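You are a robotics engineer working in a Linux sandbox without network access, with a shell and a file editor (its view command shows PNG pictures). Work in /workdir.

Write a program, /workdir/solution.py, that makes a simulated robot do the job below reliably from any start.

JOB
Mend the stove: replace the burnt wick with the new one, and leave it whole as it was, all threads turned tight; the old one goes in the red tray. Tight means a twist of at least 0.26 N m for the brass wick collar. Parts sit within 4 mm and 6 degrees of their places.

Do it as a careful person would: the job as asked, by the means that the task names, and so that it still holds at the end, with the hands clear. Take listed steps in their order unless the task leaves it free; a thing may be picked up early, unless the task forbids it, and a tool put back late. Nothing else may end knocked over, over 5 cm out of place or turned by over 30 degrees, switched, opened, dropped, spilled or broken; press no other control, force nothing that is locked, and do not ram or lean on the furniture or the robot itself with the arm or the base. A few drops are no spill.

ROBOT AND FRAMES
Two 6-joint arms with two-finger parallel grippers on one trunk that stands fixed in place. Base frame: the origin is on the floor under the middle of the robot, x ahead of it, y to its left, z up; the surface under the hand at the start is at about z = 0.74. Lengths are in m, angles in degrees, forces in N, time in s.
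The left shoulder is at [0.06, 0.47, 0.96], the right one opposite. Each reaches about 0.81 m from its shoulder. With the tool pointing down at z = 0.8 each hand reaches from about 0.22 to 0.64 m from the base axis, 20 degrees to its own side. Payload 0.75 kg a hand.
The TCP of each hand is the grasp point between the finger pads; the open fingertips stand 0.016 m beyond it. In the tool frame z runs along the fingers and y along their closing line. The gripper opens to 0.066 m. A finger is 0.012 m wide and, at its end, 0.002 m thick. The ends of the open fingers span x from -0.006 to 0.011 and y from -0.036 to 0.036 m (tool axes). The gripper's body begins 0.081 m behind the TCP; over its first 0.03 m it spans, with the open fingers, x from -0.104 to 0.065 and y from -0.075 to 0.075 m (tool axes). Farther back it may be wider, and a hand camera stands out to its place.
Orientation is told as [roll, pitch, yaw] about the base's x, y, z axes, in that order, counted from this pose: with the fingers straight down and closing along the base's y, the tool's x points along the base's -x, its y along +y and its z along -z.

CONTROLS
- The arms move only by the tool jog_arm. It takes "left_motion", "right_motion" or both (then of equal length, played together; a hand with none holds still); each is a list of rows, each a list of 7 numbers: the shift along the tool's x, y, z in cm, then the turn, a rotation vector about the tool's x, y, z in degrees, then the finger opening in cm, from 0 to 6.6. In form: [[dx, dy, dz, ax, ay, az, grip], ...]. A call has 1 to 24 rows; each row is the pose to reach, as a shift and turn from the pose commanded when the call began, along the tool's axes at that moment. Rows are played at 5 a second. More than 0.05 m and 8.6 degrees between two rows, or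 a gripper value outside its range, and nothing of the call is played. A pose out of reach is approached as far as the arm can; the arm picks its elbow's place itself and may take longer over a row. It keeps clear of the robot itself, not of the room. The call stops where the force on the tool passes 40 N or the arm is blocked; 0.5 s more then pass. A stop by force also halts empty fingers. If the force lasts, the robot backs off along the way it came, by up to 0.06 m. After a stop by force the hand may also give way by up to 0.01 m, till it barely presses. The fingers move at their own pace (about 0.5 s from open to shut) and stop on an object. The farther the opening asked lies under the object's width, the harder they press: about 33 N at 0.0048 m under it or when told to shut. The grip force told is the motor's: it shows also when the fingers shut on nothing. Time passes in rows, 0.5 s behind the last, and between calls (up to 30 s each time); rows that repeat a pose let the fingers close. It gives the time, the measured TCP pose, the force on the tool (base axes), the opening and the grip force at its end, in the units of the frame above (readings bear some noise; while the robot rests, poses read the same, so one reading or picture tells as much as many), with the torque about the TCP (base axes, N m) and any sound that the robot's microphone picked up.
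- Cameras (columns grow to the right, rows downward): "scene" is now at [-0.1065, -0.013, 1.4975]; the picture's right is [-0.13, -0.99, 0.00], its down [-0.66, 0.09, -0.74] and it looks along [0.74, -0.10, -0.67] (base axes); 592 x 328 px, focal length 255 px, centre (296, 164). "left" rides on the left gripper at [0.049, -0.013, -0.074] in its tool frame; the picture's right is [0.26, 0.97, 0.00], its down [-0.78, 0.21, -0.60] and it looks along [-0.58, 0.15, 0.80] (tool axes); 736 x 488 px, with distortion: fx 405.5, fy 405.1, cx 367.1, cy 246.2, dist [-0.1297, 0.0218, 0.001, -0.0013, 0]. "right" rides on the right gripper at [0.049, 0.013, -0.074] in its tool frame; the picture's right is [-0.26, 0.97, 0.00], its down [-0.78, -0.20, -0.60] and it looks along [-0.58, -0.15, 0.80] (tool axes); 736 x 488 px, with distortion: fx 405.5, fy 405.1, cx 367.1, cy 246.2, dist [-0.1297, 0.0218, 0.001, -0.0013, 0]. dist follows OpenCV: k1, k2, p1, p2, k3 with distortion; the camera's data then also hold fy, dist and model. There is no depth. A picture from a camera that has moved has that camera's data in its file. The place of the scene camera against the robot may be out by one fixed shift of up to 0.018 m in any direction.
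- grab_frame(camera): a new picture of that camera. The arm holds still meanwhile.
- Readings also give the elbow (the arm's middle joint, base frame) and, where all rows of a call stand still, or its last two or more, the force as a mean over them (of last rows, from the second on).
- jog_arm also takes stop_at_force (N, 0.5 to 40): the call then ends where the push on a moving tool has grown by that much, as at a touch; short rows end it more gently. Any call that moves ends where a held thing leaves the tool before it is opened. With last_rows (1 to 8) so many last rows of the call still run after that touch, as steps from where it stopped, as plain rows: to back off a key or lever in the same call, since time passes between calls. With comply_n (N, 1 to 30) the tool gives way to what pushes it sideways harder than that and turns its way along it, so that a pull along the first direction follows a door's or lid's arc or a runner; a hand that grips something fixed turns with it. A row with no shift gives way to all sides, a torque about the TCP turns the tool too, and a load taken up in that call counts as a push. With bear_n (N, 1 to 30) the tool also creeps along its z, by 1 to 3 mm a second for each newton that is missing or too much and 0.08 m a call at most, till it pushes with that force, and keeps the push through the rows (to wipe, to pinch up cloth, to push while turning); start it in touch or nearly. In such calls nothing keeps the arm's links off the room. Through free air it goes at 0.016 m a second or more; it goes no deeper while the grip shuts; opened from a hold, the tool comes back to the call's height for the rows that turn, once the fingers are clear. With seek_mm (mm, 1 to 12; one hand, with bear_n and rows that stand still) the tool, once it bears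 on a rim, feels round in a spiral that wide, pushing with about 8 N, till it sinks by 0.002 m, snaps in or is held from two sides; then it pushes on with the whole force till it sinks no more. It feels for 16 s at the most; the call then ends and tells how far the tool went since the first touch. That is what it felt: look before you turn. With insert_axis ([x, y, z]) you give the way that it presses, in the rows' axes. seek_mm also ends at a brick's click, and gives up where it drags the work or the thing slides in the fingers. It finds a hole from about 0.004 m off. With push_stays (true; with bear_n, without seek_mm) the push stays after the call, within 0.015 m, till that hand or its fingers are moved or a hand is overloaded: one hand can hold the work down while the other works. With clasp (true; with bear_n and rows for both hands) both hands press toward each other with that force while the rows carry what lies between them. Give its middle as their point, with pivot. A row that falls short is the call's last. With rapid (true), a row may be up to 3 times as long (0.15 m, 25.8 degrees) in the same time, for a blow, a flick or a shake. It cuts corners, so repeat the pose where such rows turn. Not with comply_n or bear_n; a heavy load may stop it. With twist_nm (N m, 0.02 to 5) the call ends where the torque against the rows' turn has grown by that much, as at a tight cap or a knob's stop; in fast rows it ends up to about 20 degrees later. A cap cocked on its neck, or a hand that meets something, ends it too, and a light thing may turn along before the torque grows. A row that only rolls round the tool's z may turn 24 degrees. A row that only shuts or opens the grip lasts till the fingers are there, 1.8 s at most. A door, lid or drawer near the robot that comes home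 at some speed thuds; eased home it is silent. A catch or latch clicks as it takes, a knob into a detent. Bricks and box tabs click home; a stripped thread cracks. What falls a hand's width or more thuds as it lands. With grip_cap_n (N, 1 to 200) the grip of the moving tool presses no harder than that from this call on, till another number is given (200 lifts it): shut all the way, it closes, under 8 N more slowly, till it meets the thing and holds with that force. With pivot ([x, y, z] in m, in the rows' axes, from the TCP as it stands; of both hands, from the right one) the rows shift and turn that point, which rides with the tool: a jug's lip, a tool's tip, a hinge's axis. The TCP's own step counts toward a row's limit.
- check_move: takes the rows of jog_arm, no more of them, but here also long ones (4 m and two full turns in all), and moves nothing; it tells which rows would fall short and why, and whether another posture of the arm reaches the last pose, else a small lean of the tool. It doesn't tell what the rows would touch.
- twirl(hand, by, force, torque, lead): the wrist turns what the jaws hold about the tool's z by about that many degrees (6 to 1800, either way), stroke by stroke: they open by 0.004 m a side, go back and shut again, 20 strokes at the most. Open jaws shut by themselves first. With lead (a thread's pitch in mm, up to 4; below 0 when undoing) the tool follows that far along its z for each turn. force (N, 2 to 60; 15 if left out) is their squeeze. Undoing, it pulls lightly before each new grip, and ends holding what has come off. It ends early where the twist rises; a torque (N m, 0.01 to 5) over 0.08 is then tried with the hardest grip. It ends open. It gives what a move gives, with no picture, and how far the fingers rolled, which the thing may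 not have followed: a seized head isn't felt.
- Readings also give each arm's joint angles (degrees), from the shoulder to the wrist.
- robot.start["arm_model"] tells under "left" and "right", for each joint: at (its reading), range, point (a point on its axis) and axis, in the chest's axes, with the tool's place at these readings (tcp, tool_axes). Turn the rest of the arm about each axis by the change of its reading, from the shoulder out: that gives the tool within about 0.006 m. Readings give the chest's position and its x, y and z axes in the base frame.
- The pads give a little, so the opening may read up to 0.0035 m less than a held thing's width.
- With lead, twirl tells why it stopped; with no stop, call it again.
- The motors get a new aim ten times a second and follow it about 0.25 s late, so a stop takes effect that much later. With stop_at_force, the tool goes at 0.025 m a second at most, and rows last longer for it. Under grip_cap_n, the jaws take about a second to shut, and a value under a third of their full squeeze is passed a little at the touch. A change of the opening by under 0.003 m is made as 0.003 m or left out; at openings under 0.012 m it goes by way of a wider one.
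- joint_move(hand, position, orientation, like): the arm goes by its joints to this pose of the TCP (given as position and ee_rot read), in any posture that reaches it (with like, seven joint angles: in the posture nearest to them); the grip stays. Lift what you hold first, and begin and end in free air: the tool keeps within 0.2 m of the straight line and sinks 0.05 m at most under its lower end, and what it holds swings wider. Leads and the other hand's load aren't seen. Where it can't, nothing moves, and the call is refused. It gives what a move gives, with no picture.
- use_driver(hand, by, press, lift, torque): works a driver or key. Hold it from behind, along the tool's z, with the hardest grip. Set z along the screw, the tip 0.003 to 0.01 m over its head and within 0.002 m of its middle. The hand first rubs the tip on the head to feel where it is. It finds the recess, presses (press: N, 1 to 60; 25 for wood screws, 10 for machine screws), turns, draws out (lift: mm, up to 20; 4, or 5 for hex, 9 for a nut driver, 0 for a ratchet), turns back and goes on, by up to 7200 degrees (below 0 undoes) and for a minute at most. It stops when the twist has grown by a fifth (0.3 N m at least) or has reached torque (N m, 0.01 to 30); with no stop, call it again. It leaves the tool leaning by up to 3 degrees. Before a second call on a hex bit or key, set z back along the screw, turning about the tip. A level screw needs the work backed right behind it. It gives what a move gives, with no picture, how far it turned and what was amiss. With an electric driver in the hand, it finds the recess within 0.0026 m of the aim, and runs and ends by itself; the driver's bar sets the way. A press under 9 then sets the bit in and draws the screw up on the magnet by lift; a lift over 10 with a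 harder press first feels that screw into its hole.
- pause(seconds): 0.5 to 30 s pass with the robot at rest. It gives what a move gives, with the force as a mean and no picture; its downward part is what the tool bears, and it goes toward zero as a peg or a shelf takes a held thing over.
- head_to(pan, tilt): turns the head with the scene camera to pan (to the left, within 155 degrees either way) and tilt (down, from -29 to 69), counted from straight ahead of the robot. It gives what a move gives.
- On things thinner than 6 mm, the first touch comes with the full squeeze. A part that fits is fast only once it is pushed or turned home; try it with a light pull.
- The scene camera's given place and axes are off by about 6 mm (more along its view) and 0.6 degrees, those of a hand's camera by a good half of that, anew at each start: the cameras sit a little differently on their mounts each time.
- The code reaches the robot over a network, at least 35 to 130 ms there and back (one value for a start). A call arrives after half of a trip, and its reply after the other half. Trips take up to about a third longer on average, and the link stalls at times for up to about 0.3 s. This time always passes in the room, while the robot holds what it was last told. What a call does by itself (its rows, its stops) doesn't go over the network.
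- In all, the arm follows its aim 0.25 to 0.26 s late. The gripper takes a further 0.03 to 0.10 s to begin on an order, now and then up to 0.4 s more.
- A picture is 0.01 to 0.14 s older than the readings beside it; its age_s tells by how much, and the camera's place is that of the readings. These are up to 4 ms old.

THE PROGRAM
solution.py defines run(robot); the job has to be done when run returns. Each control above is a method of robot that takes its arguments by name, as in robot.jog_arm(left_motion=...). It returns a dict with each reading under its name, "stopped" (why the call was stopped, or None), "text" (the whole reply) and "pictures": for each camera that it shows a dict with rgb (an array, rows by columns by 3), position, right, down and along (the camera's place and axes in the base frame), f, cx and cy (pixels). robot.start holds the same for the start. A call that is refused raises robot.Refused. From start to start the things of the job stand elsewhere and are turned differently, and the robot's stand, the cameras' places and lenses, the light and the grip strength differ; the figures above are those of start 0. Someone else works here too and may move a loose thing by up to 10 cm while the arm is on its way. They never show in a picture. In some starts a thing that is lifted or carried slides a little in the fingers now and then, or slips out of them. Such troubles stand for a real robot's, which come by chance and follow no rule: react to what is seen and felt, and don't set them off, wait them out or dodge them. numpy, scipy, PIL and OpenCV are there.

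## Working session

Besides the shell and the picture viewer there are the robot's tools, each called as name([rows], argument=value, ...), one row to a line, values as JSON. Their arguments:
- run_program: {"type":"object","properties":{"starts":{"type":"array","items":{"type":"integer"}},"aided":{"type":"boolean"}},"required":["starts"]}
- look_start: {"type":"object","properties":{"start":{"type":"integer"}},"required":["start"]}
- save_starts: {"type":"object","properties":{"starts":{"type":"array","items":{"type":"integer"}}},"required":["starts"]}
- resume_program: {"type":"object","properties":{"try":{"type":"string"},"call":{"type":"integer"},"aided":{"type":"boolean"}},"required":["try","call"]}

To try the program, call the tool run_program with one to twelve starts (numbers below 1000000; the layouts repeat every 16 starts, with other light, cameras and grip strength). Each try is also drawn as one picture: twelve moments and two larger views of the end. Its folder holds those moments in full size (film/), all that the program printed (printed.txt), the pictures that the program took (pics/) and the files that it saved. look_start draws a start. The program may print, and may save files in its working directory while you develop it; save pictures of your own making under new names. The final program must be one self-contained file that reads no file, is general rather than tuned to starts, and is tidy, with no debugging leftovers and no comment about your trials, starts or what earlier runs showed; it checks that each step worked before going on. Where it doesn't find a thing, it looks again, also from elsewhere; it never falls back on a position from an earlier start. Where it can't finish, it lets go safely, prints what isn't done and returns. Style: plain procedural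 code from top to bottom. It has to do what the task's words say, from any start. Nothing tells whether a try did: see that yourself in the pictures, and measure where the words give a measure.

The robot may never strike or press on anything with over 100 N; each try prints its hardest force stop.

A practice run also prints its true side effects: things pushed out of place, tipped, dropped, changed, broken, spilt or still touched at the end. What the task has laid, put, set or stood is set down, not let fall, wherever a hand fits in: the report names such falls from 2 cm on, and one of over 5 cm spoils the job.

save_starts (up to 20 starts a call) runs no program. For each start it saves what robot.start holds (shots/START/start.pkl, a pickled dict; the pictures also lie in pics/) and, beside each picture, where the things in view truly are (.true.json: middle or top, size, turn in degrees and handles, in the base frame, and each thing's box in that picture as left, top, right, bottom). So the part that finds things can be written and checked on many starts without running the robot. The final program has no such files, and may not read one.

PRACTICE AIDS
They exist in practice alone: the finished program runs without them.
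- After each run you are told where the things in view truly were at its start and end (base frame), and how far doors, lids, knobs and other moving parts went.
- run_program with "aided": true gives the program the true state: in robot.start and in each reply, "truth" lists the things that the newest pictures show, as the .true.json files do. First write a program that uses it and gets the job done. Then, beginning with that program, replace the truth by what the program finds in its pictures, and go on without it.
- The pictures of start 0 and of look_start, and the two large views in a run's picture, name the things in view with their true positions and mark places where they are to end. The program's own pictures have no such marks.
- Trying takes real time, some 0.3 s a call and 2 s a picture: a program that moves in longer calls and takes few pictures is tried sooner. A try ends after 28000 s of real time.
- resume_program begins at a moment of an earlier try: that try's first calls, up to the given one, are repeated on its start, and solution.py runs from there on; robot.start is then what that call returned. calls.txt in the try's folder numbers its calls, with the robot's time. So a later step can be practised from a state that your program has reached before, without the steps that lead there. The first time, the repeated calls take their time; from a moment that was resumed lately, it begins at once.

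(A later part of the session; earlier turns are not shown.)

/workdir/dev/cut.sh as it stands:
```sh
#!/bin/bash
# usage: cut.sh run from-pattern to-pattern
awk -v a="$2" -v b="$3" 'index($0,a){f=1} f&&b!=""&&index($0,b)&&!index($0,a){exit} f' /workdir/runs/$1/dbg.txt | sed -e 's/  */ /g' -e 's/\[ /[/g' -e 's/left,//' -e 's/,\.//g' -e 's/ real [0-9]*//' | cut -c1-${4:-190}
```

run_program(starts=[2,3,4,5,6,8,9,10,11,12,13,15], aided=true)

```text
start 2: the program ran to its end; ended at 223 s after 97 calls; force stops 0; side effects: none; picture: runs/019_start2/film.png
truly, at the start (base frame, m): new wick middle [0.328, 0.069, 0.763], turned 120.0 degrees; stove chimney middle [0.55, 0.25, 0.85], turned -90.0 degrees; stove top plate middle [0.55, 0.25, 0.902], turned -90.0 degrees; iron pan rest middle [0.55, 0.25, 0.913], turned -90.0 degrees; stove scrap top [0.533, 0.032, 0.744], turned 96.0 degrees; red tray middle [0.533, 0.032, 0.755], turned 96.0 degrees; paraffin stove tank middle [0.538, 0.251, 0.799], turned -90.0 degrees
truly, at the end (base frame, m): new wick middle [0.328, 0.069, 0.763], turned 120.0 degrees; burner cone middle [0.55, 0.249, 0.844], turned -89.0 degrees; stove chimney middle [0.402, 0.65, 0.794], turned -37.0 degrees; stove top plate middle [0.619, 0.729, 0.75], turned -42.0 degrees; iron pan rest middle [0.599, 0.519, 0.754], turned -40.0 degrees; stove scrap top [0.533, 0.032, 0.744], turned 96.0 degrees; paraffin stove tank middle [0.538, 0.251, 0.799], turned -90.0 degrees
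Trying again: the burner cone does not come up.
Trying again: the burner cone slipped out of the fingers.
Stopped: the burner cone cannot be brought to its place from where it is.
Not done: taking the stove apart, putting the burnt wick in the red tray, fitting the new wick, screwing the collar tight, putting the stove together.

start 3: the program ran to its end; ended at 934 s after 469 calls; force stops 0; side effects: none; picture: runs/019_start3/film.png
truly, at the start (base frame, m): new wick middle [0.313, 0.023, 0.763], turned 125.0 degrees; flame spreader middle [0.55, 0.2, 0.86], turned -90.0 degrees; burner cone middle [0.55, 0.2, 0.844], turned -90.0 degrees; stove chimney middle [0.55, 0.2, 0.85], turned -90.0 degrees; stove top plate middle [0.55, 0.2, 0.902], turned -90.0 degrees; iron pan rest middle [0.55, 0.2, 0.913], turned -90.0 degrees; stove scrap top [0.536, -0.007, 0.744], turned -55.0 degrees; paraffin stove tank middle [0.538, 0.201, 0.799], turned -90.0 degrees; red tray middle [0.536, -0.007, 0.755], turned -55.0 degrees
truly, at the end (base frame, m): flame spreader middle [0.55, 0.2, 0.86], turned -90.0 degrees; burner cone middle [0.549, 0.201, 0.844], turned -88.0 degrees; stove chimney middle [0.551, 0.199, 0.85], turned -88.0 degrees; stove top plate middle [0.55, 0.2, 0.902], turned -90.0 degrees; iron pan rest middle [0.55, 0.2, 0.913], turned -91.0 degrees; burnt wick middle [0.541, -0.012, 0.767], turned -102.0 degrees; stove scrap top [0.536, -0.007, 0.744], turned -55.0 degrees; paraffin stove tank middle [0.538, 0.201, 0.799], turned -90.0 degrees
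Trying again: the left hand cannot reach [ 0.54  -0.013  0.781].
Trying again: the burnt wick cannot be set on the red tray with this grip.
The stove is mended.

start 4: the program ran to its end; ended at 1088 s after 529 calls; force stops 0; side effects: none; picture: runs/019_start4/film.png
truly, at the start (base frame, m): new wick middle [0.459, 0.044, 0.763], turned -76.0 degrees; flame spreader middle [0.55, 0.3, 0.86], turned -90.0 degrees; burner cone middle [0.55, 0.3, 0.844], turned -90.0 degrees; stove chimney middle [0.55, 0.3, 0.85], turned -90.0 degrees; stove top plate middle [0.55, 0.3, 0.902], turned -90.0 degrees; iron pan rest middle [0.55, 0.3, 0.913], turned -90.0 degrees; stove scrap top [0.604, -0.051, 0.744], turned -88.0 degrees; paraffin stove tank middle [0.539, 0.301, 0.799], turned -90.0 degrees; red tray middle [0.604, -0.051, 0.755], turned -88.0 degrees
truly, at the end (base frame, m): flame spreader middle [0.545, 0.299, 0.86], turned -90.0 degrees; burner cone middle [0.544, 0.3, 0.844], turned -91.0 degrees; stove chimney middle [0.544, 0.299, 0.85], turned -92.0 degrees; stove top plate middle [0.543, 0.299, 0.902], turned -88.0 degrees; iron pan rest middle [0.542, 0.298, 0.913], turned -93.0 degrees; burnt wick middle [0.606, -0.047, 0.767], turned -112.0 degrees; stove scrap top [0.604, -0.051, 0.744], turned -88.0 degrees; paraffin stove tank middle [0.533, 0.3, 0.799], turned -94.0 degrees
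Trying again: the burnt wick is not where it was.
Trying again: the burnt wick cannot be set on the red tray with this grip.
Trying again: the right hand cannot reach [ 0.605 -0.054  0.788].
Trying again: the burnt wick cannot be set on the red tray with this grip.
Trying again: the burnt wick cannot be set on the red tray with this grip.
Trying again: the wick collar does not go down on the tank.
The stove is mended.

start 5: the program ran to its end; ended at 373 s after 177 calls; force stops 0; side effects: none; picture: runs/019_start5/film.png
truly, at the start (base frame, m): new wick middle [0.387, 0.225, 0.763], turned 14.0 degrees; flame spreader middle [0.55, 0.3, 0.86], turned -90.0 degrees; burner cone middle [0.55, 0.3, 0.844], turned -90.0 degrees; stove chimney middle [0.55, 0.3, 0.85], turned -90.0 degrees; stove top plate middle [0.55, 0.3, 0.902], turned -90.0 degrees; iron pan rest middle [0.55, 0.3, 0.913], turned -90.0 degrees; stove scrap top [0.547, 0.028, 0.744], turned 112.0 degrees; red tray middle [0.547, 0.028, 0.755], turned 112.0 degrees; paraffin stove tank middle [0.538, 0.301, 0.799], turned -90.0 degrees
truly, at the end (base frame, m): new wick middle [0.387, 0.225, 0.763], turned 14.0 degrees; flame spreader middle [0.39, 0.39, 0.76], turned -84.0 degrees; burner cone middle [0.32, 0.308, 0.781], turned -103.0 degrees; stove chimney middle [0.395, 0.699, 0.794], turned -40.0 degrees; stove top plate middle [0.588, 0.56, 0.75], turned -58.0 degrees; iron pan rest middle [0.337, 0.08, 0.754], turned -99.0 degrees; brass wick collar middle [0.438, 0.479, 0.765], turned -30.0 degrees; burnt wick middle [0.483, 0.126, 0.767], turned -111.0 degrees; stove scrap top [0.5, 0.106, 0.744], turned 113.0 degrees; paraffin stove tank middle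 [0.539, 0.301, 0.799], turned -90.0 degrees
Trying again: the red tray is not where it was.
Stopped: the burnt wick cannot be brought to its place from where it is.
Not done: putting the burnt wick in the red tray, fitting the new wick, screwing the collar tight, putting the stove together.

start 6: the program ran to its end; ended at 516 s after 253 calls; force stops 0; side effects: none; picture: runs/019_start6/film.png
truly, at the start (base frame, m): new wick middle [0.599, 0.053, 0.763], turned 166.0 degrees; burner cone middle [0.55, 0.2, 0.844], turned -90.0 degrees; stove chimney middle [0.55, 0.2, 0.85], turned -90.0 degrees; stove top plate middle [0.55, 0.2, 0.902], turned -90.0 degrees; iron pan rest middle [0.55, 0.2, 0.913], turned -90.0 degrees; stove scrap top [0.536, -0.078, 0.744], turned -57.0 degrees; paraffin stove tank middle [0.538, 0.201, 0.799], turned -90.0 degrees; red tray middle [0.536, -0.078, 0.755], turned -57.0 degrees
truly, at the end (base frame, m): new wick middle [0.599, 0.053, 0.763], turned 166.0 degrees; flame spreader middle [0.391, 0.288, 0.76], turned -90.0 degrees; burner cone middle [0.461, 0.379, 0.781], turned -73.0 degrees; stove chimney middle [0.4, 0.6, 0.794], turned -39.0 degrees; stove top plate middle [0.62, 0.679, 0.75], turned -42.0 degrees; iron pan rest middle [0.599, 0.471, 0.754], turned -45.0 degrees; brass wick collar middle [0.361, 0.188, 0.765], turned -67.0 degrees; burnt wick middle [0.533, -0.08, 0.767], turned -133.0 degrees; stove scrap top [0.537, -0.078, 0.744], turned -57.0 degrees; paraffin stove tank middle [0.538, 0.201, 0.799], turned -90.0 degrees
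Trying again: the burnt wick cannot be set on the red tray with this grip.
Trying again: the burnt wick cannot be set on the red tray with this grip.
Trying again: the burnt wick cannot be set on the red tray with this grip.
Trying again: the burnt wick cannot be set on the red tray with this grip.
Trying again: the burnt wick cannot be set on the red tray with this grip.
Trying again: the burnt wick cannot be set on the red tray with this grip.
Trying again: the burnt wick cannot be set on the red tray with this grip.
Trying again: the burnt wick cannot be set on the red tray with this grip.
Stopped: the new wick cannot be brought to its place from where it is.
Not done: fitting the new wick, screwing the collar tight, putting the stove together.

start 8: the program ran to its end; ended at 848 s after 424 calls; force stops 0; side effects: none; picture: runs/019_start8/film.png
truly, at the start (base frame, m): new wick middle [0.348, 0.071, 0.763], turned -36.0 degrees; flame spreader middle [0.55, 0.3, 0.86], turned -90.0 degrees; burner cone middle [0.55, 0.3, 0.844], turned -90.0 degrees; stove chimney middle [0.55, 0.3, 0.85], turned -90.0 degrees; stove top plate middle [0.55, 0.3, 0.902], turned -90.0 degrees; iron pan rest middle [0.55, 0.3, 0.913], turned -90.0 degrees; stove scrap top [0.552, 0.035, 0.744], turned -113.0 degrees; red tray middle [0.552, 0.035, 0.755], turned -113.0 degrees; paraffin stove tank middle [0.539, 0.301, 0.799], turned -90.0 degrees
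truly, at the end (base frame, m): flame spreader middle [0.541, 0.294, 0.86], turned -91.0 degrees; burner cone middle [0.543, 0.293, 0.844], turned -93.0 degrees; stove chimney middle [0.541, 0.295, 0.85], turned -99.0 degrees; stove top plate middle [0.54, 0.296, 0.902], turned -83.0 degrees; iron pan rest middle [0.54, 0.297, 0.913], turned -98.0 degrees; burnt wick middle [0.551, 0.033, 0.767], turned -113.0 degrees; stove scrap top [0.551, 0.035, 0.744], turned -113.0 degrees; paraffin stove tank middle [0.531, 0.297, 0.799], turned -98.0 degrees
The stove is mended.

start 9: the program ran to its end; ended at 1078 s after 519 calls; force stops 1, the hardest at 49 N; side effects: none; picture: runs/019_start9/film.png
truly, at the start (base frame, m): new wick middle [0.398, 0.026, 0.763], turned 147.0 degrees; flame spreader middle [0.55, 0.2, 0.86], turned -90.0 degrees; burner cone middle [0.55, 0.2, 0.844], turned -90.0 degrees; stove chimney middle [0.55, 0.2, 0.85], turned -90.0 degrees; stove top plate middle [0.55, 0.2, 0.902], turned -90.0 degrees; iron pan rest middle [0.55, 0.2, 0.913], turned -90.0 degrees; stove scrap top [0.581, 0.015, 0.744], turned 88.0 degrees; paraffin stove tank middle [0.539, 0.201, 0.799], turned -90.0 degrees; red tray middle [0.581, 0.015, 0.755], turned 88.0 degrees
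truly, at the end (base frame, m): flame spreader middle [0.548, 0.199, 0.86], turned -93.0 degrees; burner cone middle [0.55, 0.2, 0.844], turned -85.0 degrees; stove chimney middle [0.548, 0.2, 0.85], turned -87.0 degrees; stove top plate middle [0.548, 0.202, 0.902], turned -87.0 degrees; iron pan rest middle [0.549, 0.203, 0.913], turned -90.0 degrees; burnt wick middle [0.579, 0.014, 0.767], turned -106.0 degrees; stove scrap top [0.581, 0.015, 0.744], turned 88.0 degrees; paraffin stove tank middle [0.537, 0.201, 0.799], turned -91.0 degrees
Trying again: the fingers did not close on the burner cone as they should.
Trying again: the burner cone does not go down on the tank.
Trying again: the burner cone slipped out of the fingers.
Trying again: the top plate slipped out of the fingers.
The stove is mended.

start 10: the program ran to its end; ended at 841 s after 427 calls; force stops 0; side effects: none; picture: runs/019_start10/film.png
truly, at the start (base frame, m): new wick middle [0.398, -0.048, 0.763], turned 166.0 degrees; burner cone middle [0.55, 0.25, 0.844], turned -90.0 degrees; stove chimney middle [0.55, 0.25, 0.85], turned -90.0 degrees; stove top plate middle [0.55, 0.25, 0.902], turned -90.0 degrees; iron pan rest middle [0.55, 0.25, 0.913], turned -90.0 degrees; stove scrap top [0.527, -0.009, 0.744], turned -120.0 degrees; paraffin stove tank middle [0.539, 0.251, 0.799], turned -90.0 degrees; red tray middle [0.527, -0.009, 0.755], turned -120.0 degrees
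truly, at the end (base frame, m): flame spreader middle [0.549, 0.249, 0.86], turned -89.0 degrees; burner cone middle [0.547, 0.249, 0.844], turned -90.0 degrees; stove chimney middle [0.548, 0.25, 0.85], turned -91.0 degrees; stove top plate middle [0.547, 0.25, 0.902], turned -92.0 degrees; iron pan rest middle [0.545, 0.25, 0.913], turned -93.0 degrees; burnt wick middle [0.53, -0.011, 0.767], turned -111.0 degrees; stove scrap top [0.527, -0.009, 0.744], turned -120.0 degrees; paraffin stove tank middle [0.537, 0.252, 0.799], turned -93.0 degrees
The stove is mended.

start 11: the program ran to its end; ended at 915 s after 457 calls; force stops 0; side effects: none; picture: runs/019_start11/film.png
truly, at the start (base frame, m): new wick middle [0.413, -0.036, 0.763], turned -50.0 degrees; flame spreader middle [0.55, 0.2, 0.86], turned -90.0 degrees; burner cone middle [0.55, 0.2, 0.844], turned -90.0 degrees; stove chimney middle [0.55, 0.2, 0.85], turned -90.0 degrees; stove top plate middle [0.55, 0.2, 0.902], turned -90.0 degrees; iron pan rest middle [0.55, 0.2, 0.913], turned -90.0 degrees; stove scrap top [0.583, -0.153, 0.744], turned -79.0 degrees; red tray middle [0.583, -0.153, 0.755], turned -79.0 degrees; paraffin stove tank middle [0.539, 0.201, 0.799], turned -90.0 degrees
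truly, at the end (base frame, m): flame spreader middle [0.548, 0.2, 0.86], turned -91.0 degrees; burner cone middle [0.548, 0.198, 0.844], turned -88.0 degrees; stove chimney middle [0.547, 0.199, 0.85], turned -88.0 degrees; stove top plate middle [0.546, 0.2, 0.902], turned -91.0 degrees; iron pan rest middle [0.547, 0.201, 0.913], turned -90.0 degrees; burnt wick middle [0.581, -0.155, 0.767], turned -151.0 degrees; stove scrap top [0.583, -0.152, 0.744], turned -79.0 degrees; paraffin stove tank middle [0.537, 0.201, 0.799], turned -91.0 degrees
The stove is mended.

start 12: the program ran to its end; ended at 198 s after 87 calls; force stops 0; side effects: none; picture: runs/019_start12/film.png
truly, at the start (base frame, m): new wick middle [0.529, -0.108, 0.763], turned -30.0 degrees; flame spreader middle [0.55, 0.15, 0.86], turned -90.0 degrees; burner cone middle [0.55, 0.15, 0.844], turned -90.0 degrees; stove chimney middle [0.55, 0.15, 0.85], turned -90.0 degrees; stove top plate middle [0.55, 0.15, 0.902], turned -90.0 degrees; iron pan rest middle [0.55, 0.15, 0.913], turned -90.0 degrees; stove scrap top [0.373, -0.14, 0.744], turned 45.0 degrees; red tray middle [0.373, -0.14, 0.755], turned 45.0 degrees; paraffin stove tank middle [0.538, 0.151, 0.799], turned -90.0 degrees
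truly, at the end (base frame, m): new wick middle [0.529, -0.108, 0.763], turned -30.0 degrees; flame spreader middle [0.55, 0.15, 0.86], turned -90.0 degrees; burner cone middle [0.55, 0.15, 0.844], turned -90.0 degrees; stove chimney middle [0.549, 0.151, 0.85], turned -90.0 degrees; stove top plate middle [0.548, 0.15, 0.902], turned -82.0 degrees; iron pan rest middle [0.609, 0.418, 0.754], turned -51.0 degrees; stove scrap top [0.373, -0.14, 0.744], turned 45.0 degrees
Trying again: the top plate slipped out of the fingers.
Stopped: the top plate is nowhere to be found.
Not done: taking the stove apart, putting the burnt wick in the red tray, fitting the new wick, screwing the collar tight, putting the stove together.

start 13: the program ran to its end; ended at 832 s after 408 calls; force stops 0; side effects: none; picture: runs/019_start13/film.png
truly, at the start (base frame, m): new wick middle [0.582, 0.096, 0.763], turned 59.0 degrees; flame spreader middle [0.55, 0.25, 0.86], turned -90.0 degrees; burner cone middle [0.55, 0.25, 0.844], turned -90.0 degrees; stove chimney middle [0.55, 0.25, 0.85], turned -90.0 degrees; stove top plate middle [0.55, 0.25, 0.902], turned -90.0 degrees; iron pan rest middle [0.55, 0.25, 0.913], turned -90.0 degrees; stove scrap top [0.377, 0.055, 0.744], turned -91.0 degrees; red tray middle [0.377, 0.055, 0.755], turned -91.0 degrees; paraffin stove tank middle [0.538, 0.251, 0.799], turned -90.0 degrees
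truly, at the end (base frame, m): flame spreader middle [0.547, 0.25, 0.86], turned -91.0 degrees; burner cone middle [0.546, 0.251, 0.844], turned -89.0 degrees; stove chimney middle [0.546, 0.251, 0.85], turned -90.0 degrees; stove top plate middle [0.545, 0.251, 0.902], turned -91.0 degrees; iron pan rest middle [0.546, 0.251, 0.913], turned -91.0 degrees; burnt wick middle [0.382, 0.051, 0.767], turned -118.0 degrees; stove scrap top [0.377, 0.056, 0.744], turned -91.0 degrees; paraffin stove tank middle [0.536, 0.252, 0.799], turned -92.0 degrees
The stove is mended.

start 15: the program ran to its end; ended at 105 s after 45 calls; force stops 0; side effects: none; picture: runs/019_start15/film.png
truly, at the start (base frame, m): new wick middle [0.612, 0.061, 0.763], turned -50.0 degrees; flame spreader middle [0.6, 0.25, 0.86], turned -90.0 degrees; burner cone middle [0.6, 0.25, 0.844], turned -90.0 degrees; stove chimney middle [0.6, 0.25, 0.85], turned -90.0 degrees; stove top plate middle [0.6, 0.25, 0.902], turned -90.0 degrees; iron pan rest middle [0.6, 0.25, 0.913], turned -90.0 degrees; stove scrap top [0.388, 0.103, 0.744], turned 79.0 degrees; red tray middle [0.388, 0.103, 0.755], turned 79.0 degrees; paraffin stove tank middle [0.589, 0.251, 0.799], turned -90.0 degrees
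truly, at the end (base frame, m): new wick middle [0.612, 0.061, 0.763], turned -50.0 degrees; burner cone middle [0.6, 0.25, 0.844], turned -90.0 degrees; stove chimney middle [0.6, 0.248, 0.85], turned -86.0 degrees; stove top plate middle [0.628, 0.458, 0.75], turned 43.0 degrees; iron pan rest middle [0.331, 0.802, 0.754], turned 5.0 degrees; stove scrap top [0.388, 0.103, 0.744], turned 79.0 degrees; paraffin stove tank middle [0.589, 0.251, 0.799], turned -90.0 degrees
Trying again: the top plate slipped out of the fingers.
Stopped: the top plate cannot be brought to its place from where it is.
Not done: taking the stove apart, putting the burnt wick in the red tray, fitting the new wick, screwing the collar tight, putting the stove together.
```

```bash
cd /workdir; dev/cut.sh 019_start12 'bring(top plate,table' 'find(' 230; dev/cut.sh 019_start15 'bring(top plate,table' 'END' 230; grep -n -B12 '!!.*plate slipped' runs/019_start9/dbg.txt | sed -e 's/  */ /g' | cut -c1-230
```

```text
bring(top plate,table) [call 41 t 94]
 plan_carry(top plate,table) -> left lean 0
 pick_up(top plate) [call 41 t 94]
 travel(.) -> calls 1 p=[481.5 193.7 950.2] err=[-1.2 0.5 -2.5] 0.4deg F=[0.1 -0.8 -1.1] Tz=0.0 gap=29.6 q6=-93.5
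 look 12 left call 43
 observe(.,tank) -> True sh 0.65 n 133 moved [0.3 -0.5 1.2] [-0.4 -0.1 0.4] at [551.1 152.2 741.9] tilt 0.4 yaw -88.6 truth d=[12. 1. -26.] tilt 0 yaw -90.0
 observe(.,top plate) -> True sh 0.72 n 78 moved [-0.1 0.1 -0.4] [0.8 0.3 -0. ] at [550.6 153.3 893.5] tilt 0.5 yaw -88.6 truth d=[1. 3. 1.] tilt 0 yaw -90.0
 move(.) -> calls 1 p=[482.4 193.5 918.4] err=[-0.1 0.5 -0.6] 0.1deg F=[-0.4 -0.3 0.1] Tz=-0.01 gap=29.6 q6=-93.4
 settle(0.0013) -> calls 0 p=[482.4 193.5 918.4] err=[-0.1 0.5 -0.6] 0.1deg F=[-0.4 -0.3 0.1] Tz=-0.01 gap=29.6 q6=-93.4
 set_fingers(0.0,200.0) -> calls 1 p=[482.4 192. 918.7] err=[-0.1 -1. -0.3] 0.4deg F=[4. -2. 3.] Tz=-0.11 gap=4.9 q6=-93.5
 lift_off(left) [call 45 t 104]
 move(.,{'step': 0.007}) -> calls 1 p=[479.9 194.9 942.7] err=[-2.6 1.9 -9.6] 1.3deg F=[-1.6 1.3 -4. ] Tz=-0.03 gap=4.9 q6=-93.5
 # 47 jog_arm stopped: stopped in row 4 (left hand): the held thing left the tool; the commanded pose is now the measured one {}
 !! settle(0.005) the top plate slipped out of the fingers
bring(top plate,table) [call 32 t 74]
 plan_carry(top plate,table) -> left lean 0
 pick_up(top plate) [call 32 t 74]
 travel(.) -> calls 2 p=[524.7 275.5 950.4] err=[-1.1 -0.1 -2.5] 0.6deg F=[-3. 1.6 -0.6] Tz=0.02 gap=29.7 q6=-90.1
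 look 11 left call 35
 observe(.,tank) -> True sh 0.63 n 133 moved [0.3 0.4 0.6] [-0.1 -0. 0.3] at [600.4 248.9 741. ] tilt 0.1 yaw -89.4 truth d=[11. -2. -26.] tilt 0 yaw -90.0
 observe(.,top plate) -> True sh 0.70 n 76 moved [-0. -0. -0.] [0. -0.3 0. ] at [600.3 249. 893. ] tilt 0.4 yaw -89.4 truth d=[0. -1. 1.] tilt 0 yaw -90.0
 move(.) -> calls 1 p=[525.6 275.7 915.9] err=[-0.2 -0.2 -1.7] 0.3deg F=[0.3 0.3 0.1] Tz=-0.03 gap=29.7 q6=-89.9
 settle(0.0013) -> calls 2 p=[525.5 276.2 916.8] err=[-0.3 0.3 -0.8] 0.2deg F=[-3.4 1.3 -0.4] Tz=0.0 gap=29.7 q6=-89.9
 set_fingers(0.0,200.0) -> calls 1 p=[525.8 276. 916.9] err=[-0. 0.1 -0.7] 0.1deg F=[-0.6 0.8 0. ] Tz=-0.02 gap=4.9 q6=-89.9
 lift_off(left) [call 39 t 89]
 move(.,{'step': 0.007}) -> calls 1 p=[524.5 276.3 942.8] err=[-1.3 0.4 -5.7] 1.0deg F=[-3.8 2.4 -4.9] Tz=0.02 gap=4.9 q6=-89.9
 settle(0.005) -> calls 1 p=[526.1 276. 946.6] err=[0.3 0.1 -1.9] 0.1deg F=[-1.4 0.5 -3.3] Tz=-0.02 gap=4.9 q6=-89.9
 set_down(table) [call 41 t 94]
 # 42 jog_arm stopped: stopped in row 7 (left hand): the held thing left the tool; the commanded pose is now the measured one {}
 !! travel(.) the top plate slipped out of the fingers
 find(top plate) [call 42 t 96]
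 inspect(top plate,0.16,0.32) [call 42 t 96]
 travel(.) -> calls 1 p=[486. 386.1 932.1] err=[0.2 -0.1 -2. ] 0.3deg F=[1.8 -0.8 0.8] Tz=0.0 gap=65.9 q6=3.5
 look 12 left call 44
 search(.,top plate,0.16) -> ['sh 0.60 li 0.33 n 101 [627. 457. 760.] tilt 180 yaw 180', 'sh 0.60 li 0.26 n 101 [627. 457. 760.] tilt 180 yaw 180', 'sh 0.53 li 0.23 n 87 [627. 457. 740.] tilt 0 yaw 0']
 inspect(top plate,0.16,0.32) -> True
 plan_carry(top plate,table) -> None
 !! free_spot(0.082) there is no room on the table
 free_spot(0.082) -> [0.34 -0.1011 0.7404]
 plan_carry(top plate,table) -> None
 !! bring(top plate,table) the top plate cannot be brought to its place from where it is
travel(.) -> calls 1 p=[362. 500.2 1051.4] err=[1.8 0.2 1.4] 0.1deg F=[2.1 -1.1 1. ] Tz=0.01 gap=65.9 q6=-8.3
681- pick_up(left,top plate,.) [call 460 t 952 real 1322]
682- travel(left,.) -> calls 1 p=[546.8 651.2 797.1] err=[-2. 1.5 -3.6] 0.2deg F=[ 2.1 1. -1.1] Tz=-0.03 gap=30.4 q6=-86.7
683- look 70 left call 462
684- observe(.,top plate,.,.) -> True sh 0.55 n 94 moved [-0.5 -0.2 -0. ] [ 0. 0.1 -0. ] at [621.1 680. 740.6] tilt 0.1 yaw -40.3 truth d=[1. 1. 1.] tilt 0 yaw -41.0
685- move(left,.,.) -> calls 1 p=[547.8 649.4 765.8] err=[-0.4 -0.1 0. ] 0.3deg F=[-1. 0.2 0.5] Tz=0.03 gap=30.4 q6=-86.6
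686- settle(left,0.0013) -> calls 0 p=[547.8 649.4 765.8] err=[-0.4 -0.1 0. ] 0.3deg F=[-1. 0.2 0.5] Tz=0.03 gap=30.4 q6=-86.6
687- set_fingers(left,0.0,200.0) -> calls 1 p=[548.4 649.6 765.8] err=[ 0.2 0.1 -0. ] 0.2deg F=[1.4 0.4 0.3] Tz=0.06 gap=5.7 q6=-86.6
688- lift_off(left) [call 464 t 962 real 1334]
689- move(left,.,.,{'step': 0.007}) -> calls 1 p=[544.1 646.7 774.8] err=[ -4.2 -2.7 -11. ] 1.4deg F=[ 1.7 1. -4.9] Tz=0.01 gap=5.7 q6=-86.4
690- settle(left,0.005) -> calls 1 p=[546.2 649.7 782.7] err=[-2.1 0.2 -3. ] 0.4deg F=[ 0.5 0.3 -3.8] Tz=0.11 gap=5.7 q6=-86.4
691- set_down(left,chimney) [call 466 t 966 real 1342]
692- # 467 jog_arm stopped: stopped in row 6 (left hand): the held thing left the tool; the commanded pose is now the measured one {}
693: !! travel(left,.) the top plate slipped out of the fingers
```

```bash
cd /workdir && dev/cut.sh 019_start2 'bring(burner cone,table' 'END' 230;  dev/cut.sh 019_start9 'bring(burner cone,t' 'bring(flame' 230 | head -16; dev/cut.sh 019_start9 'bring(burner cone,tank' 'bring(chimney' 230 | head -50
```

```text
bring(burner cone,table) [call 74 t 162]
 plan_carry(burner cone,table) -> left lean 15
 pick_up(burner cone) [call 74 t 162]
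 travel(.) -> calls 1 p=[549.8 250.1 915.1] err=[-1.7 0.6 -1. ] 0.5deg F=[-1.8 -0.7 -0.4] Tz=-0.05 gap=65.9 q6=2.3
 look 17 left call 76
 observe(.,tank) -> True sh 0.71 n 149 moved [-0.3 0.1 1.8] [0. -0.2 -0. ] at [549.8 250. 741.8] tilt 0.2 yaw -89.5 truth d=[12. -1. -26.] tilt 0 yaw -90.0
 observe(.,burner cone) -> True sh 0.64 n 101 moved [0.1 -0.1 -0.1] [-0.2 -0. -0. ] at [549.8 249.8 804.7] tilt 0.2 yaw -89.5 truth d=[-0. -0. 2.] tilt 0 yaw -90.0
 move(.) -> calls 1 p=[552. 249.7 883. ] err=[-0.2 0.9 0.6] 0.1deg F=[-0.8 1. 0.1] Tz=0.02 gap=65.9 q6=2.6
 settle(0.0013) -> calls 0 p=[552. 249.7 883. ] err=[-0.2 0.9 0.6] 0.1deg F=[-0.8 1. 0.1] Tz=0.02 gap=65.9 q6=2.6
 set_fingers(0.0,20.0) -> calls 1 p=[552. 249.7 883.1] err=[-0.2 0.9 0.6] 0.1deg F=[-0.8 1.4 -0.2] Tz=0.01 gap=57.3 q6=2.6
 lift_off(left) [call 78 t 172]
 # 79 jog_arm stopped: stopped in row 14 (left hand): the held thing left the tool; the commanded pose is now the measured one {}
 move(.,{'step': 0.007}) -> stopped in row 14 (l calls 1 p=[552.6 249.5 970.8] err=[0. 0. 0.] 0.0deg F=[0.9 -0.3 -2.3] Tz=0.0 gap=34.2 q6=2.6
 !! lift_off(left) the burner cone does not come up
 set_down(table) [call 79 t 175]
 !! travel(.) the burner cone slipped out of the fingers
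 find(burner cone) [call 80 t 180]
 inspect(burner cone,0.16,0.32) [call 80 t 180]
 travel(.) -> calls 1 p=[322.3 410.3 959.1] err=[0.1 0.8 -0.8] 0.1deg F=[0.7 -0.2 -0.6] Tz=0.0 gap=65.9 q6=9.9
 look 18 left call 82
 search(.,burner cone,0.16) -> []
 inspect(burner cone,0.16,0.32) -> False
 travel(.) -> calls 1 p=[357.8 498.6 1047.3] err=[-2.3 -1.4 -2.6] 0.5deg F=[-0.1 -1.3 -1.8] Tz=0.03 gap=65.9 q6=-4.0
 look 19 scene call 85
 search(.,burner cone,0.75) -> ['sh 0.40 li 0.56 n 13 [322. 695. 739.] tilt 0 yaw 0']
 inspect(burner cone,0.06,0.28) [call 85 t 189]
 travel(.) -> calls 1 p=[254.9 600.5 927.8] err=[-0.5 -0.2 0. ] 0.2deg F=[-0.5 -0.4 -1.1] Tz=-0.01 gap=65.9 q6=9.6
 look 20 left call 87
 search(.,burner cone,0.06) -> []
 inspect(burner cone,0.06,0.28) -> False
 travel(.) -> calls 1 p=[359.7 500.1 1046.6] err=[-0.4 0.1 -3.3] 0.7deg F=[1.6 0.9 -1.8] Tz=0.0 gap=65.9 q6=-4.1
 look 21 scene call 90
 search(.,burner cone,0.75) -> ['sh 0.42 li 0.65 n 16 [309. 698. 740.] tilt 0 yaw -0', 'sh 0.43 li 0.63 n 15 [360. 834. 780.] tilt 98 yaw 81', 'sh 0.40 li 0.63 n 16 [308. 699. 740.] tilt 0 yaw 0']
 inspect(burner cone,0.06,0.28) [call 90 t 202]
 travel(.) -> calls 1 p=[244.1 600.2 925.6] err=[-0.9 -1. -2.1] 0.7deg F=[0.7 0.3 -1.6] Tz=0.06 gap=65.9 q6=9.6
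 look 22 left call 92
 search(.,burner cone,0.06) -> []
 inspect(burner cone,0.06,0.28) -> False
 inspect(burner cone,0.06,0.28) [call 92 t 208]
 travel(.) -> calls 1 p=[311.2 730. 925.5] err=[0.3 0. -2.3] 0.3deg F=[1.1 1.6 -0.9] Tz=0.02 gap=65.9 q6=7.5
 look 23 left call 94
 search(.,burner cone,0.06) -> []
 inspect(burner cone,0.06,0.28) -> False
 inspect(burner cone,0.16,0.34) [call 94 t 212]
 travel(.) -> calls 1 p=[406.6 453.9 973.2] err=[0.7 0.1 -2.7] 0.5deg F=[-1.8 0.7 -1.4] Tz=-0.04 gap=65.9 q6=9.0
 look 24 left call 96
 search(.,burner cone,0.16) -> ['sh 0.37 li 0.47 n 23 [400. 655. 781.] tilt 98 yaw 97']
 inspect(burner cone,0.16,0.34) -> True
 plan_carry(burner cone,table) -> None
 free_spot(0.04) -> [0.36 -0.04 0.74]
 plan_carry(burner cone,table) -> None
 free_spot(0.04) -> [0.36 -0.04 0.74]
 plan_carry(burner cone,table) -> None
 !! bring(burner cone,table) the burner cone cannot be brought to its place from where it is
travel(.) -> calls 1 p=[361.4 499.8 1049.5] err=[1.3 -0.2 -0.4] 0.2deg F=[0.8 0. 0. ] Tz=0.03 gap=65.9 q6=-4.0
bring(burner cone,table) [call 72 t 154]
 plan_carry(burner cone,table) -> left lean 15
 pick_up(burner cone) [call 72 t 154]
 travel(.) -> calls 1 p=[551.4 198.5 913.9] err=[0. -2.3 -1.6] 0.5deg F=[3.3 -1.3 0.2] Tz=-0.03 gap=65.8 q6=2.6
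 look 17 left call 74
 observe(.,tank) -> True sh 0.67 n 143 moved [0.8 -1.8 1.8] [-0. -0.2 0. ] at [550.6 200. 741.4] tilt 0.2 yaw -89.2 truth d=[11. -1. -26.] tilt 0 yaw -90.0
 observe(.,burner cone) -> True sh 0.60 n 96 moved [0.1 -0.2 -0.2] [-0.3 -0.1 0. ] at [550.5 199.5 804.2] tilt 0.4 yaw -89.2 truth d=[0. -0. 1.] tilt 0 yaw -90.0
 move(.) -> calls 1 p=[553.5 197.9 879.7] err=[0.8 -0.7 -2.3] 0.1deg F=[-0.6 0.7 -1. ] Tz=0.05 gap=65.8 q6=2.8
 settle(0.0013) -> calls 5 p=[551.3 199.6 882.9] err=[-1.3 0.9 0.9] 0.2deg F=[-1.5 0.2 -0.8] Tz=0.01 gap=65.8 q6=2.8
 set_fingers(0.0,20.0) -> calls 1 p=[552.6 198.9 884. ] err=[-0.1 0.2 2. ] 0.2deg F=[1.5 -1.6 -0.2] Tz=0.03 gap=57.2 q6=2.8
 lift_off(left) [call 81 t 173]
 move(.,{'step': 0.007}) -> calls 1 p=[550.6 199.3 977.4] err=[-2. 0.7 -4.1] 0.8deg F=[-0.2 0.2 -2.7] Tz=-0.01 gap=57.2 q6=2.9
 settle(0.005) -> calls 1 p=[552.7 199.1 981.7] err=[-0. 0.4 0.2] 0.2deg F=[-1. 0.7 -1.8] Tz=0.01 gap=57.2 q6=2.9
 set_down(table) [call 83 t 180]
 travel(.) -> calls 1 p=[465.3 382.7 841.7] err=[2.6 2.8 2.4] 0.7deg F=[0.2 0.8 -1. ] Tz=-0.02 gap=57.2 q6=3.2
 look 18 left call 85
bring(burner cone,tank) [call 360 t 732]
 plan_carry(burner cone,tank) -> left lean 15
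 pick_up(burner cone) [call 360 t 732]
 travel(.) -> calls 1 p=[462. 376.4 854.3] err=[-4.3 -3.6 0.4] 1.2deg F=[1.2 -0.4 0.5] Tz=0.01 gap=66.0 q6=4.9
 look 57 left call 362
 observe(.,burner cone) -> True sh 0.71 n 96 moved [-1.1 -0.2 0.4] [-0.2 0.6 -0. ] at [461.6 379.6 741.6] tilt 1.1 yaw -73.1 truth d=[0. 0. 2.] tilt 0 yaw -72.0
 move(.) -> calls 1 p=[471.3 375.4 841.7] err=[5.7 -4.6 22.4] 3.2deg F=[-6.5 1.3 25. ] Tz=0.3 gap=66.0 q6=3.8
 # 364 jog_arm stopped: stopped in row 3 (left hand): the force on the tool passed its limit at 49 N (the readings are from after the stop); the commanded pose is now the measured one {}
 settle(0.0013) -> calls 1 p=[472.3 377.5 842.6] err=[0. 0. 0.] 0.0deg F=[-1.3 0.5 3.1] Tz=0.03 gap=65.8 q6=2.5
 set_fingers(0.0,20.0) -> calls 1 p=[472.4 376.3 842.6] err=[0.1 -1.2 -0. ] 0.2deg F=[-0.1 0.8 0.3] Tz=-0.03 gap=0.0 q6=2.8
 set_fingers(6.6) -> calls 1 p=[472.1 376.7 842.6] err=[-0.2 -0.8 -0. ] 0.1deg F=[-0.7 1. 0.3] Tz=0.0 gap=65.8 q6=2.8
 !! pick_up(burner cone) the fingers did not close on the burner cone as they should
 plan_carry(burner cone,tank) -> left lean 15
 pick_up(burner cone) [call 366 t 745]
 travel(.) -> calls 1 p=[464.2 378.2 851.6] err=[-1.3 -1.8 -2.7] 0.4deg F=[1.8 -0.6 -0.5] Tz=0.03 gap=65.8 q6=2.0
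 look 58 left call 368
 observe(.,burner cone) -> True sh 0.66 n 90 moved [8.7 0.3 0.2] [0. 0. 0.] at [470.2 379.9 741.7] tilt 1.1 yaw -73.1 truth d=[-0. 0. 2.] tilt 0 yaw -74.0
 move(.) -> calls 1 p=[474.1 378.1 817.2] err=[-0.2 -2.1 -2.3] 0.4deg F=[1.4 -1. -0.4] Tz=0.02 gap=65.8 q6=0.7
 settle(0.0013) -> calls 5 p=[474.7 382.2 819.6] err=[0.4 1.9 0.1] 0.4deg F=[-0.4 0.2 0. ] Tz=-0.05 gap=65.8 q6=1.1
 set_fingers(0.0,20.0) -> calls 1 p=[474.6 381.3 819.7] err=[0.3 1.1 0.2] 0.4deg F=[0.1 -0.5 0. ] Tz=0.03 gap=57.2 q6=1.2
 lift_off(left) [call 375 t 761]
 move(.,{'step': 0.007}) -> calls 1 p=[473.7 381.5 838.8] err=[-0.6 1.3 -0.7] 0.2deg F=[-0.9 -0.1 -0.6] Tz=0.05 gap=56.4 q6=1.0
 settle(0.005) -> calls 0 p=[473.7 381.5 838.8] err=[-0.6 1.3 -0.7] 0.2deg F=[-0.9 -0.1 -0.6] Tz=0.05 gap=56.4 q6=1.0
 set_down(tank) [call 376 t 764]
 travel(.) -> calls 1 p=[551.9 202.7 981.6] err=[0.5 2.9 1.2] 0.4deg F=[-4.2 2.1 -2.4] Tz=0.05 gap=56.4 q6=2.8
 look 59 left call 378
 observe_held(.,left) -> False sh 0.28 n 41 moved [-1.6 -1.9 -6.6] [-1.1 -3.7 1.1] at [549.5 202.9 903.6] tilt 0.6 yaw -89.4 truth d=[-3. 0. 19.] tilt 2 yaw -86.0
 observe(.,tank) -> None 
 lower(.,0.02) [call 378 t 768]
 move(.) -> calls 1 p=[557.6 201.2 920.2] err=[6.2 1.4 11.5] 1.8deg F=[1.8 -0.6 5.6] Tz=-0.07 gap=56.7 q6=2.9
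 settle(0.0008) -> calls 3 p=[551. 200. 908.7] err=[-0.4 0.2 0. ] 0.2deg F=[-0.9 1. -2. ] Tz=0.01 gap=56.7 q6=2.6
 move(.,{'step': 0.004}) -> calls 1 p=[553.5 198.1 900.8] err=[2.2 -1.7 8.1] 0.9deg F=[2.4 -1. 3.6] Tz=-0.02 gap=56.7 q6=2.8
 wiggle(.,0.004) [call 383 t 780]
 move(.) -> calls 1 p=[551.7 198.1 900.4] err=[0.3 -1.7 3.6] 0.3deg F=[1. -0.2 0. ] Tz=0.0 gap=56.7 q6=2.8
 move(.,{'step': 0.004}) -> calls 1 p=[553.4 197.7 900.9] err=[2.1 -2.1 8.2] 0.8deg F=[1.4 0.1 2.8] Tz=-0.01 gap=56.7 q6=2.8
 wiggle(.,0.006) [call 385 t 786]
 move(.) -> calls 1 p=[552.2 198.8 899.7] err=[0.9 -1. 2.8] 0.4deg F=[0. -0.4 0.9] Tz=0.03 gap=56.7 q6=2.8
 move(.,{'step': 0.004}) -> calls 1 p=[552.8 198.5 899.9] err=[1.4 -1.3 7.2] 0.6deg F=[-3.2 2.4 2.6] Tz=0.0 gap=56.7 q6=2.7
 wiggle(.,0.008) [call 387 t 792]
 move(.) -> calls 1 p=[551.3 197.9 899.6] err=[-0. -1.9 3.7] 0.4deg F=[-1. 0.6 -0.2] Tz=-0.01 gap=56.7 q6=2.9
 move(.,{'step': 0.004}) -> calls 1 p=[551.4 197.9 899.4] err=[0.1 -1.8 6.7] 0.7deg F=[-1.4 0.9 0.9] Tz=0.0 gap=56.7 q6=2.7
 move(.,{'step': 0.004}) -> calls 1 p=[554.9 196.8 895.6] err=[3.5 -3. 16.9] 1.8deg F=[-0.6 1.7 7.4] Tz=-0.01 gap=56.7 q6=2.7
 wiggle(.,0.004) [call 390 t 801]
 move(.) -> calls 1 p=[551.9 197.8 895.2] err=[0.5 -2. 3.6] 0.6deg F=[0.7 -0.5 -0.7] Tz=-0.01 gap=56.7 q6=2.7
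 move(.,{'step': 0.004}) -> calls 1 p=[554.8 196.5 894. ] err=[3.5 -3.3 15.3] 1.6deg F=[-2.8 2.4 9.1] Tz=-0.06 gap=56.7 q6=2.7
 wiggle(.,0.006) [call 392 t 808]
 move(.) -> calls 1 p=[551.4 197.6 894.7] err=[0.1 -2.2 4.6] 0.5deg F=[-2.9 2.1 -1.6] Tz=0.0 gap=56.7 q6=2.7
 move(.,{'step': 0.004}) -> calls 1 p=[554.6 196.4 892.8] err=[3.2 -3.4 14.1] 1.6deg F=[-1.2 1. 5.7] Tz=0.0 gap=56.7 q6=2.8
 wiggle(.,0.008) [call 394 t 815]
 move(.) -> calls 1 p=[551.7 197.5 893. ] err=[0.4 -2.3 4.3] 0.4deg F=[-0.6 0.2 -0.5] Tz=-0.01 gap=56.7 q6=3.1
```

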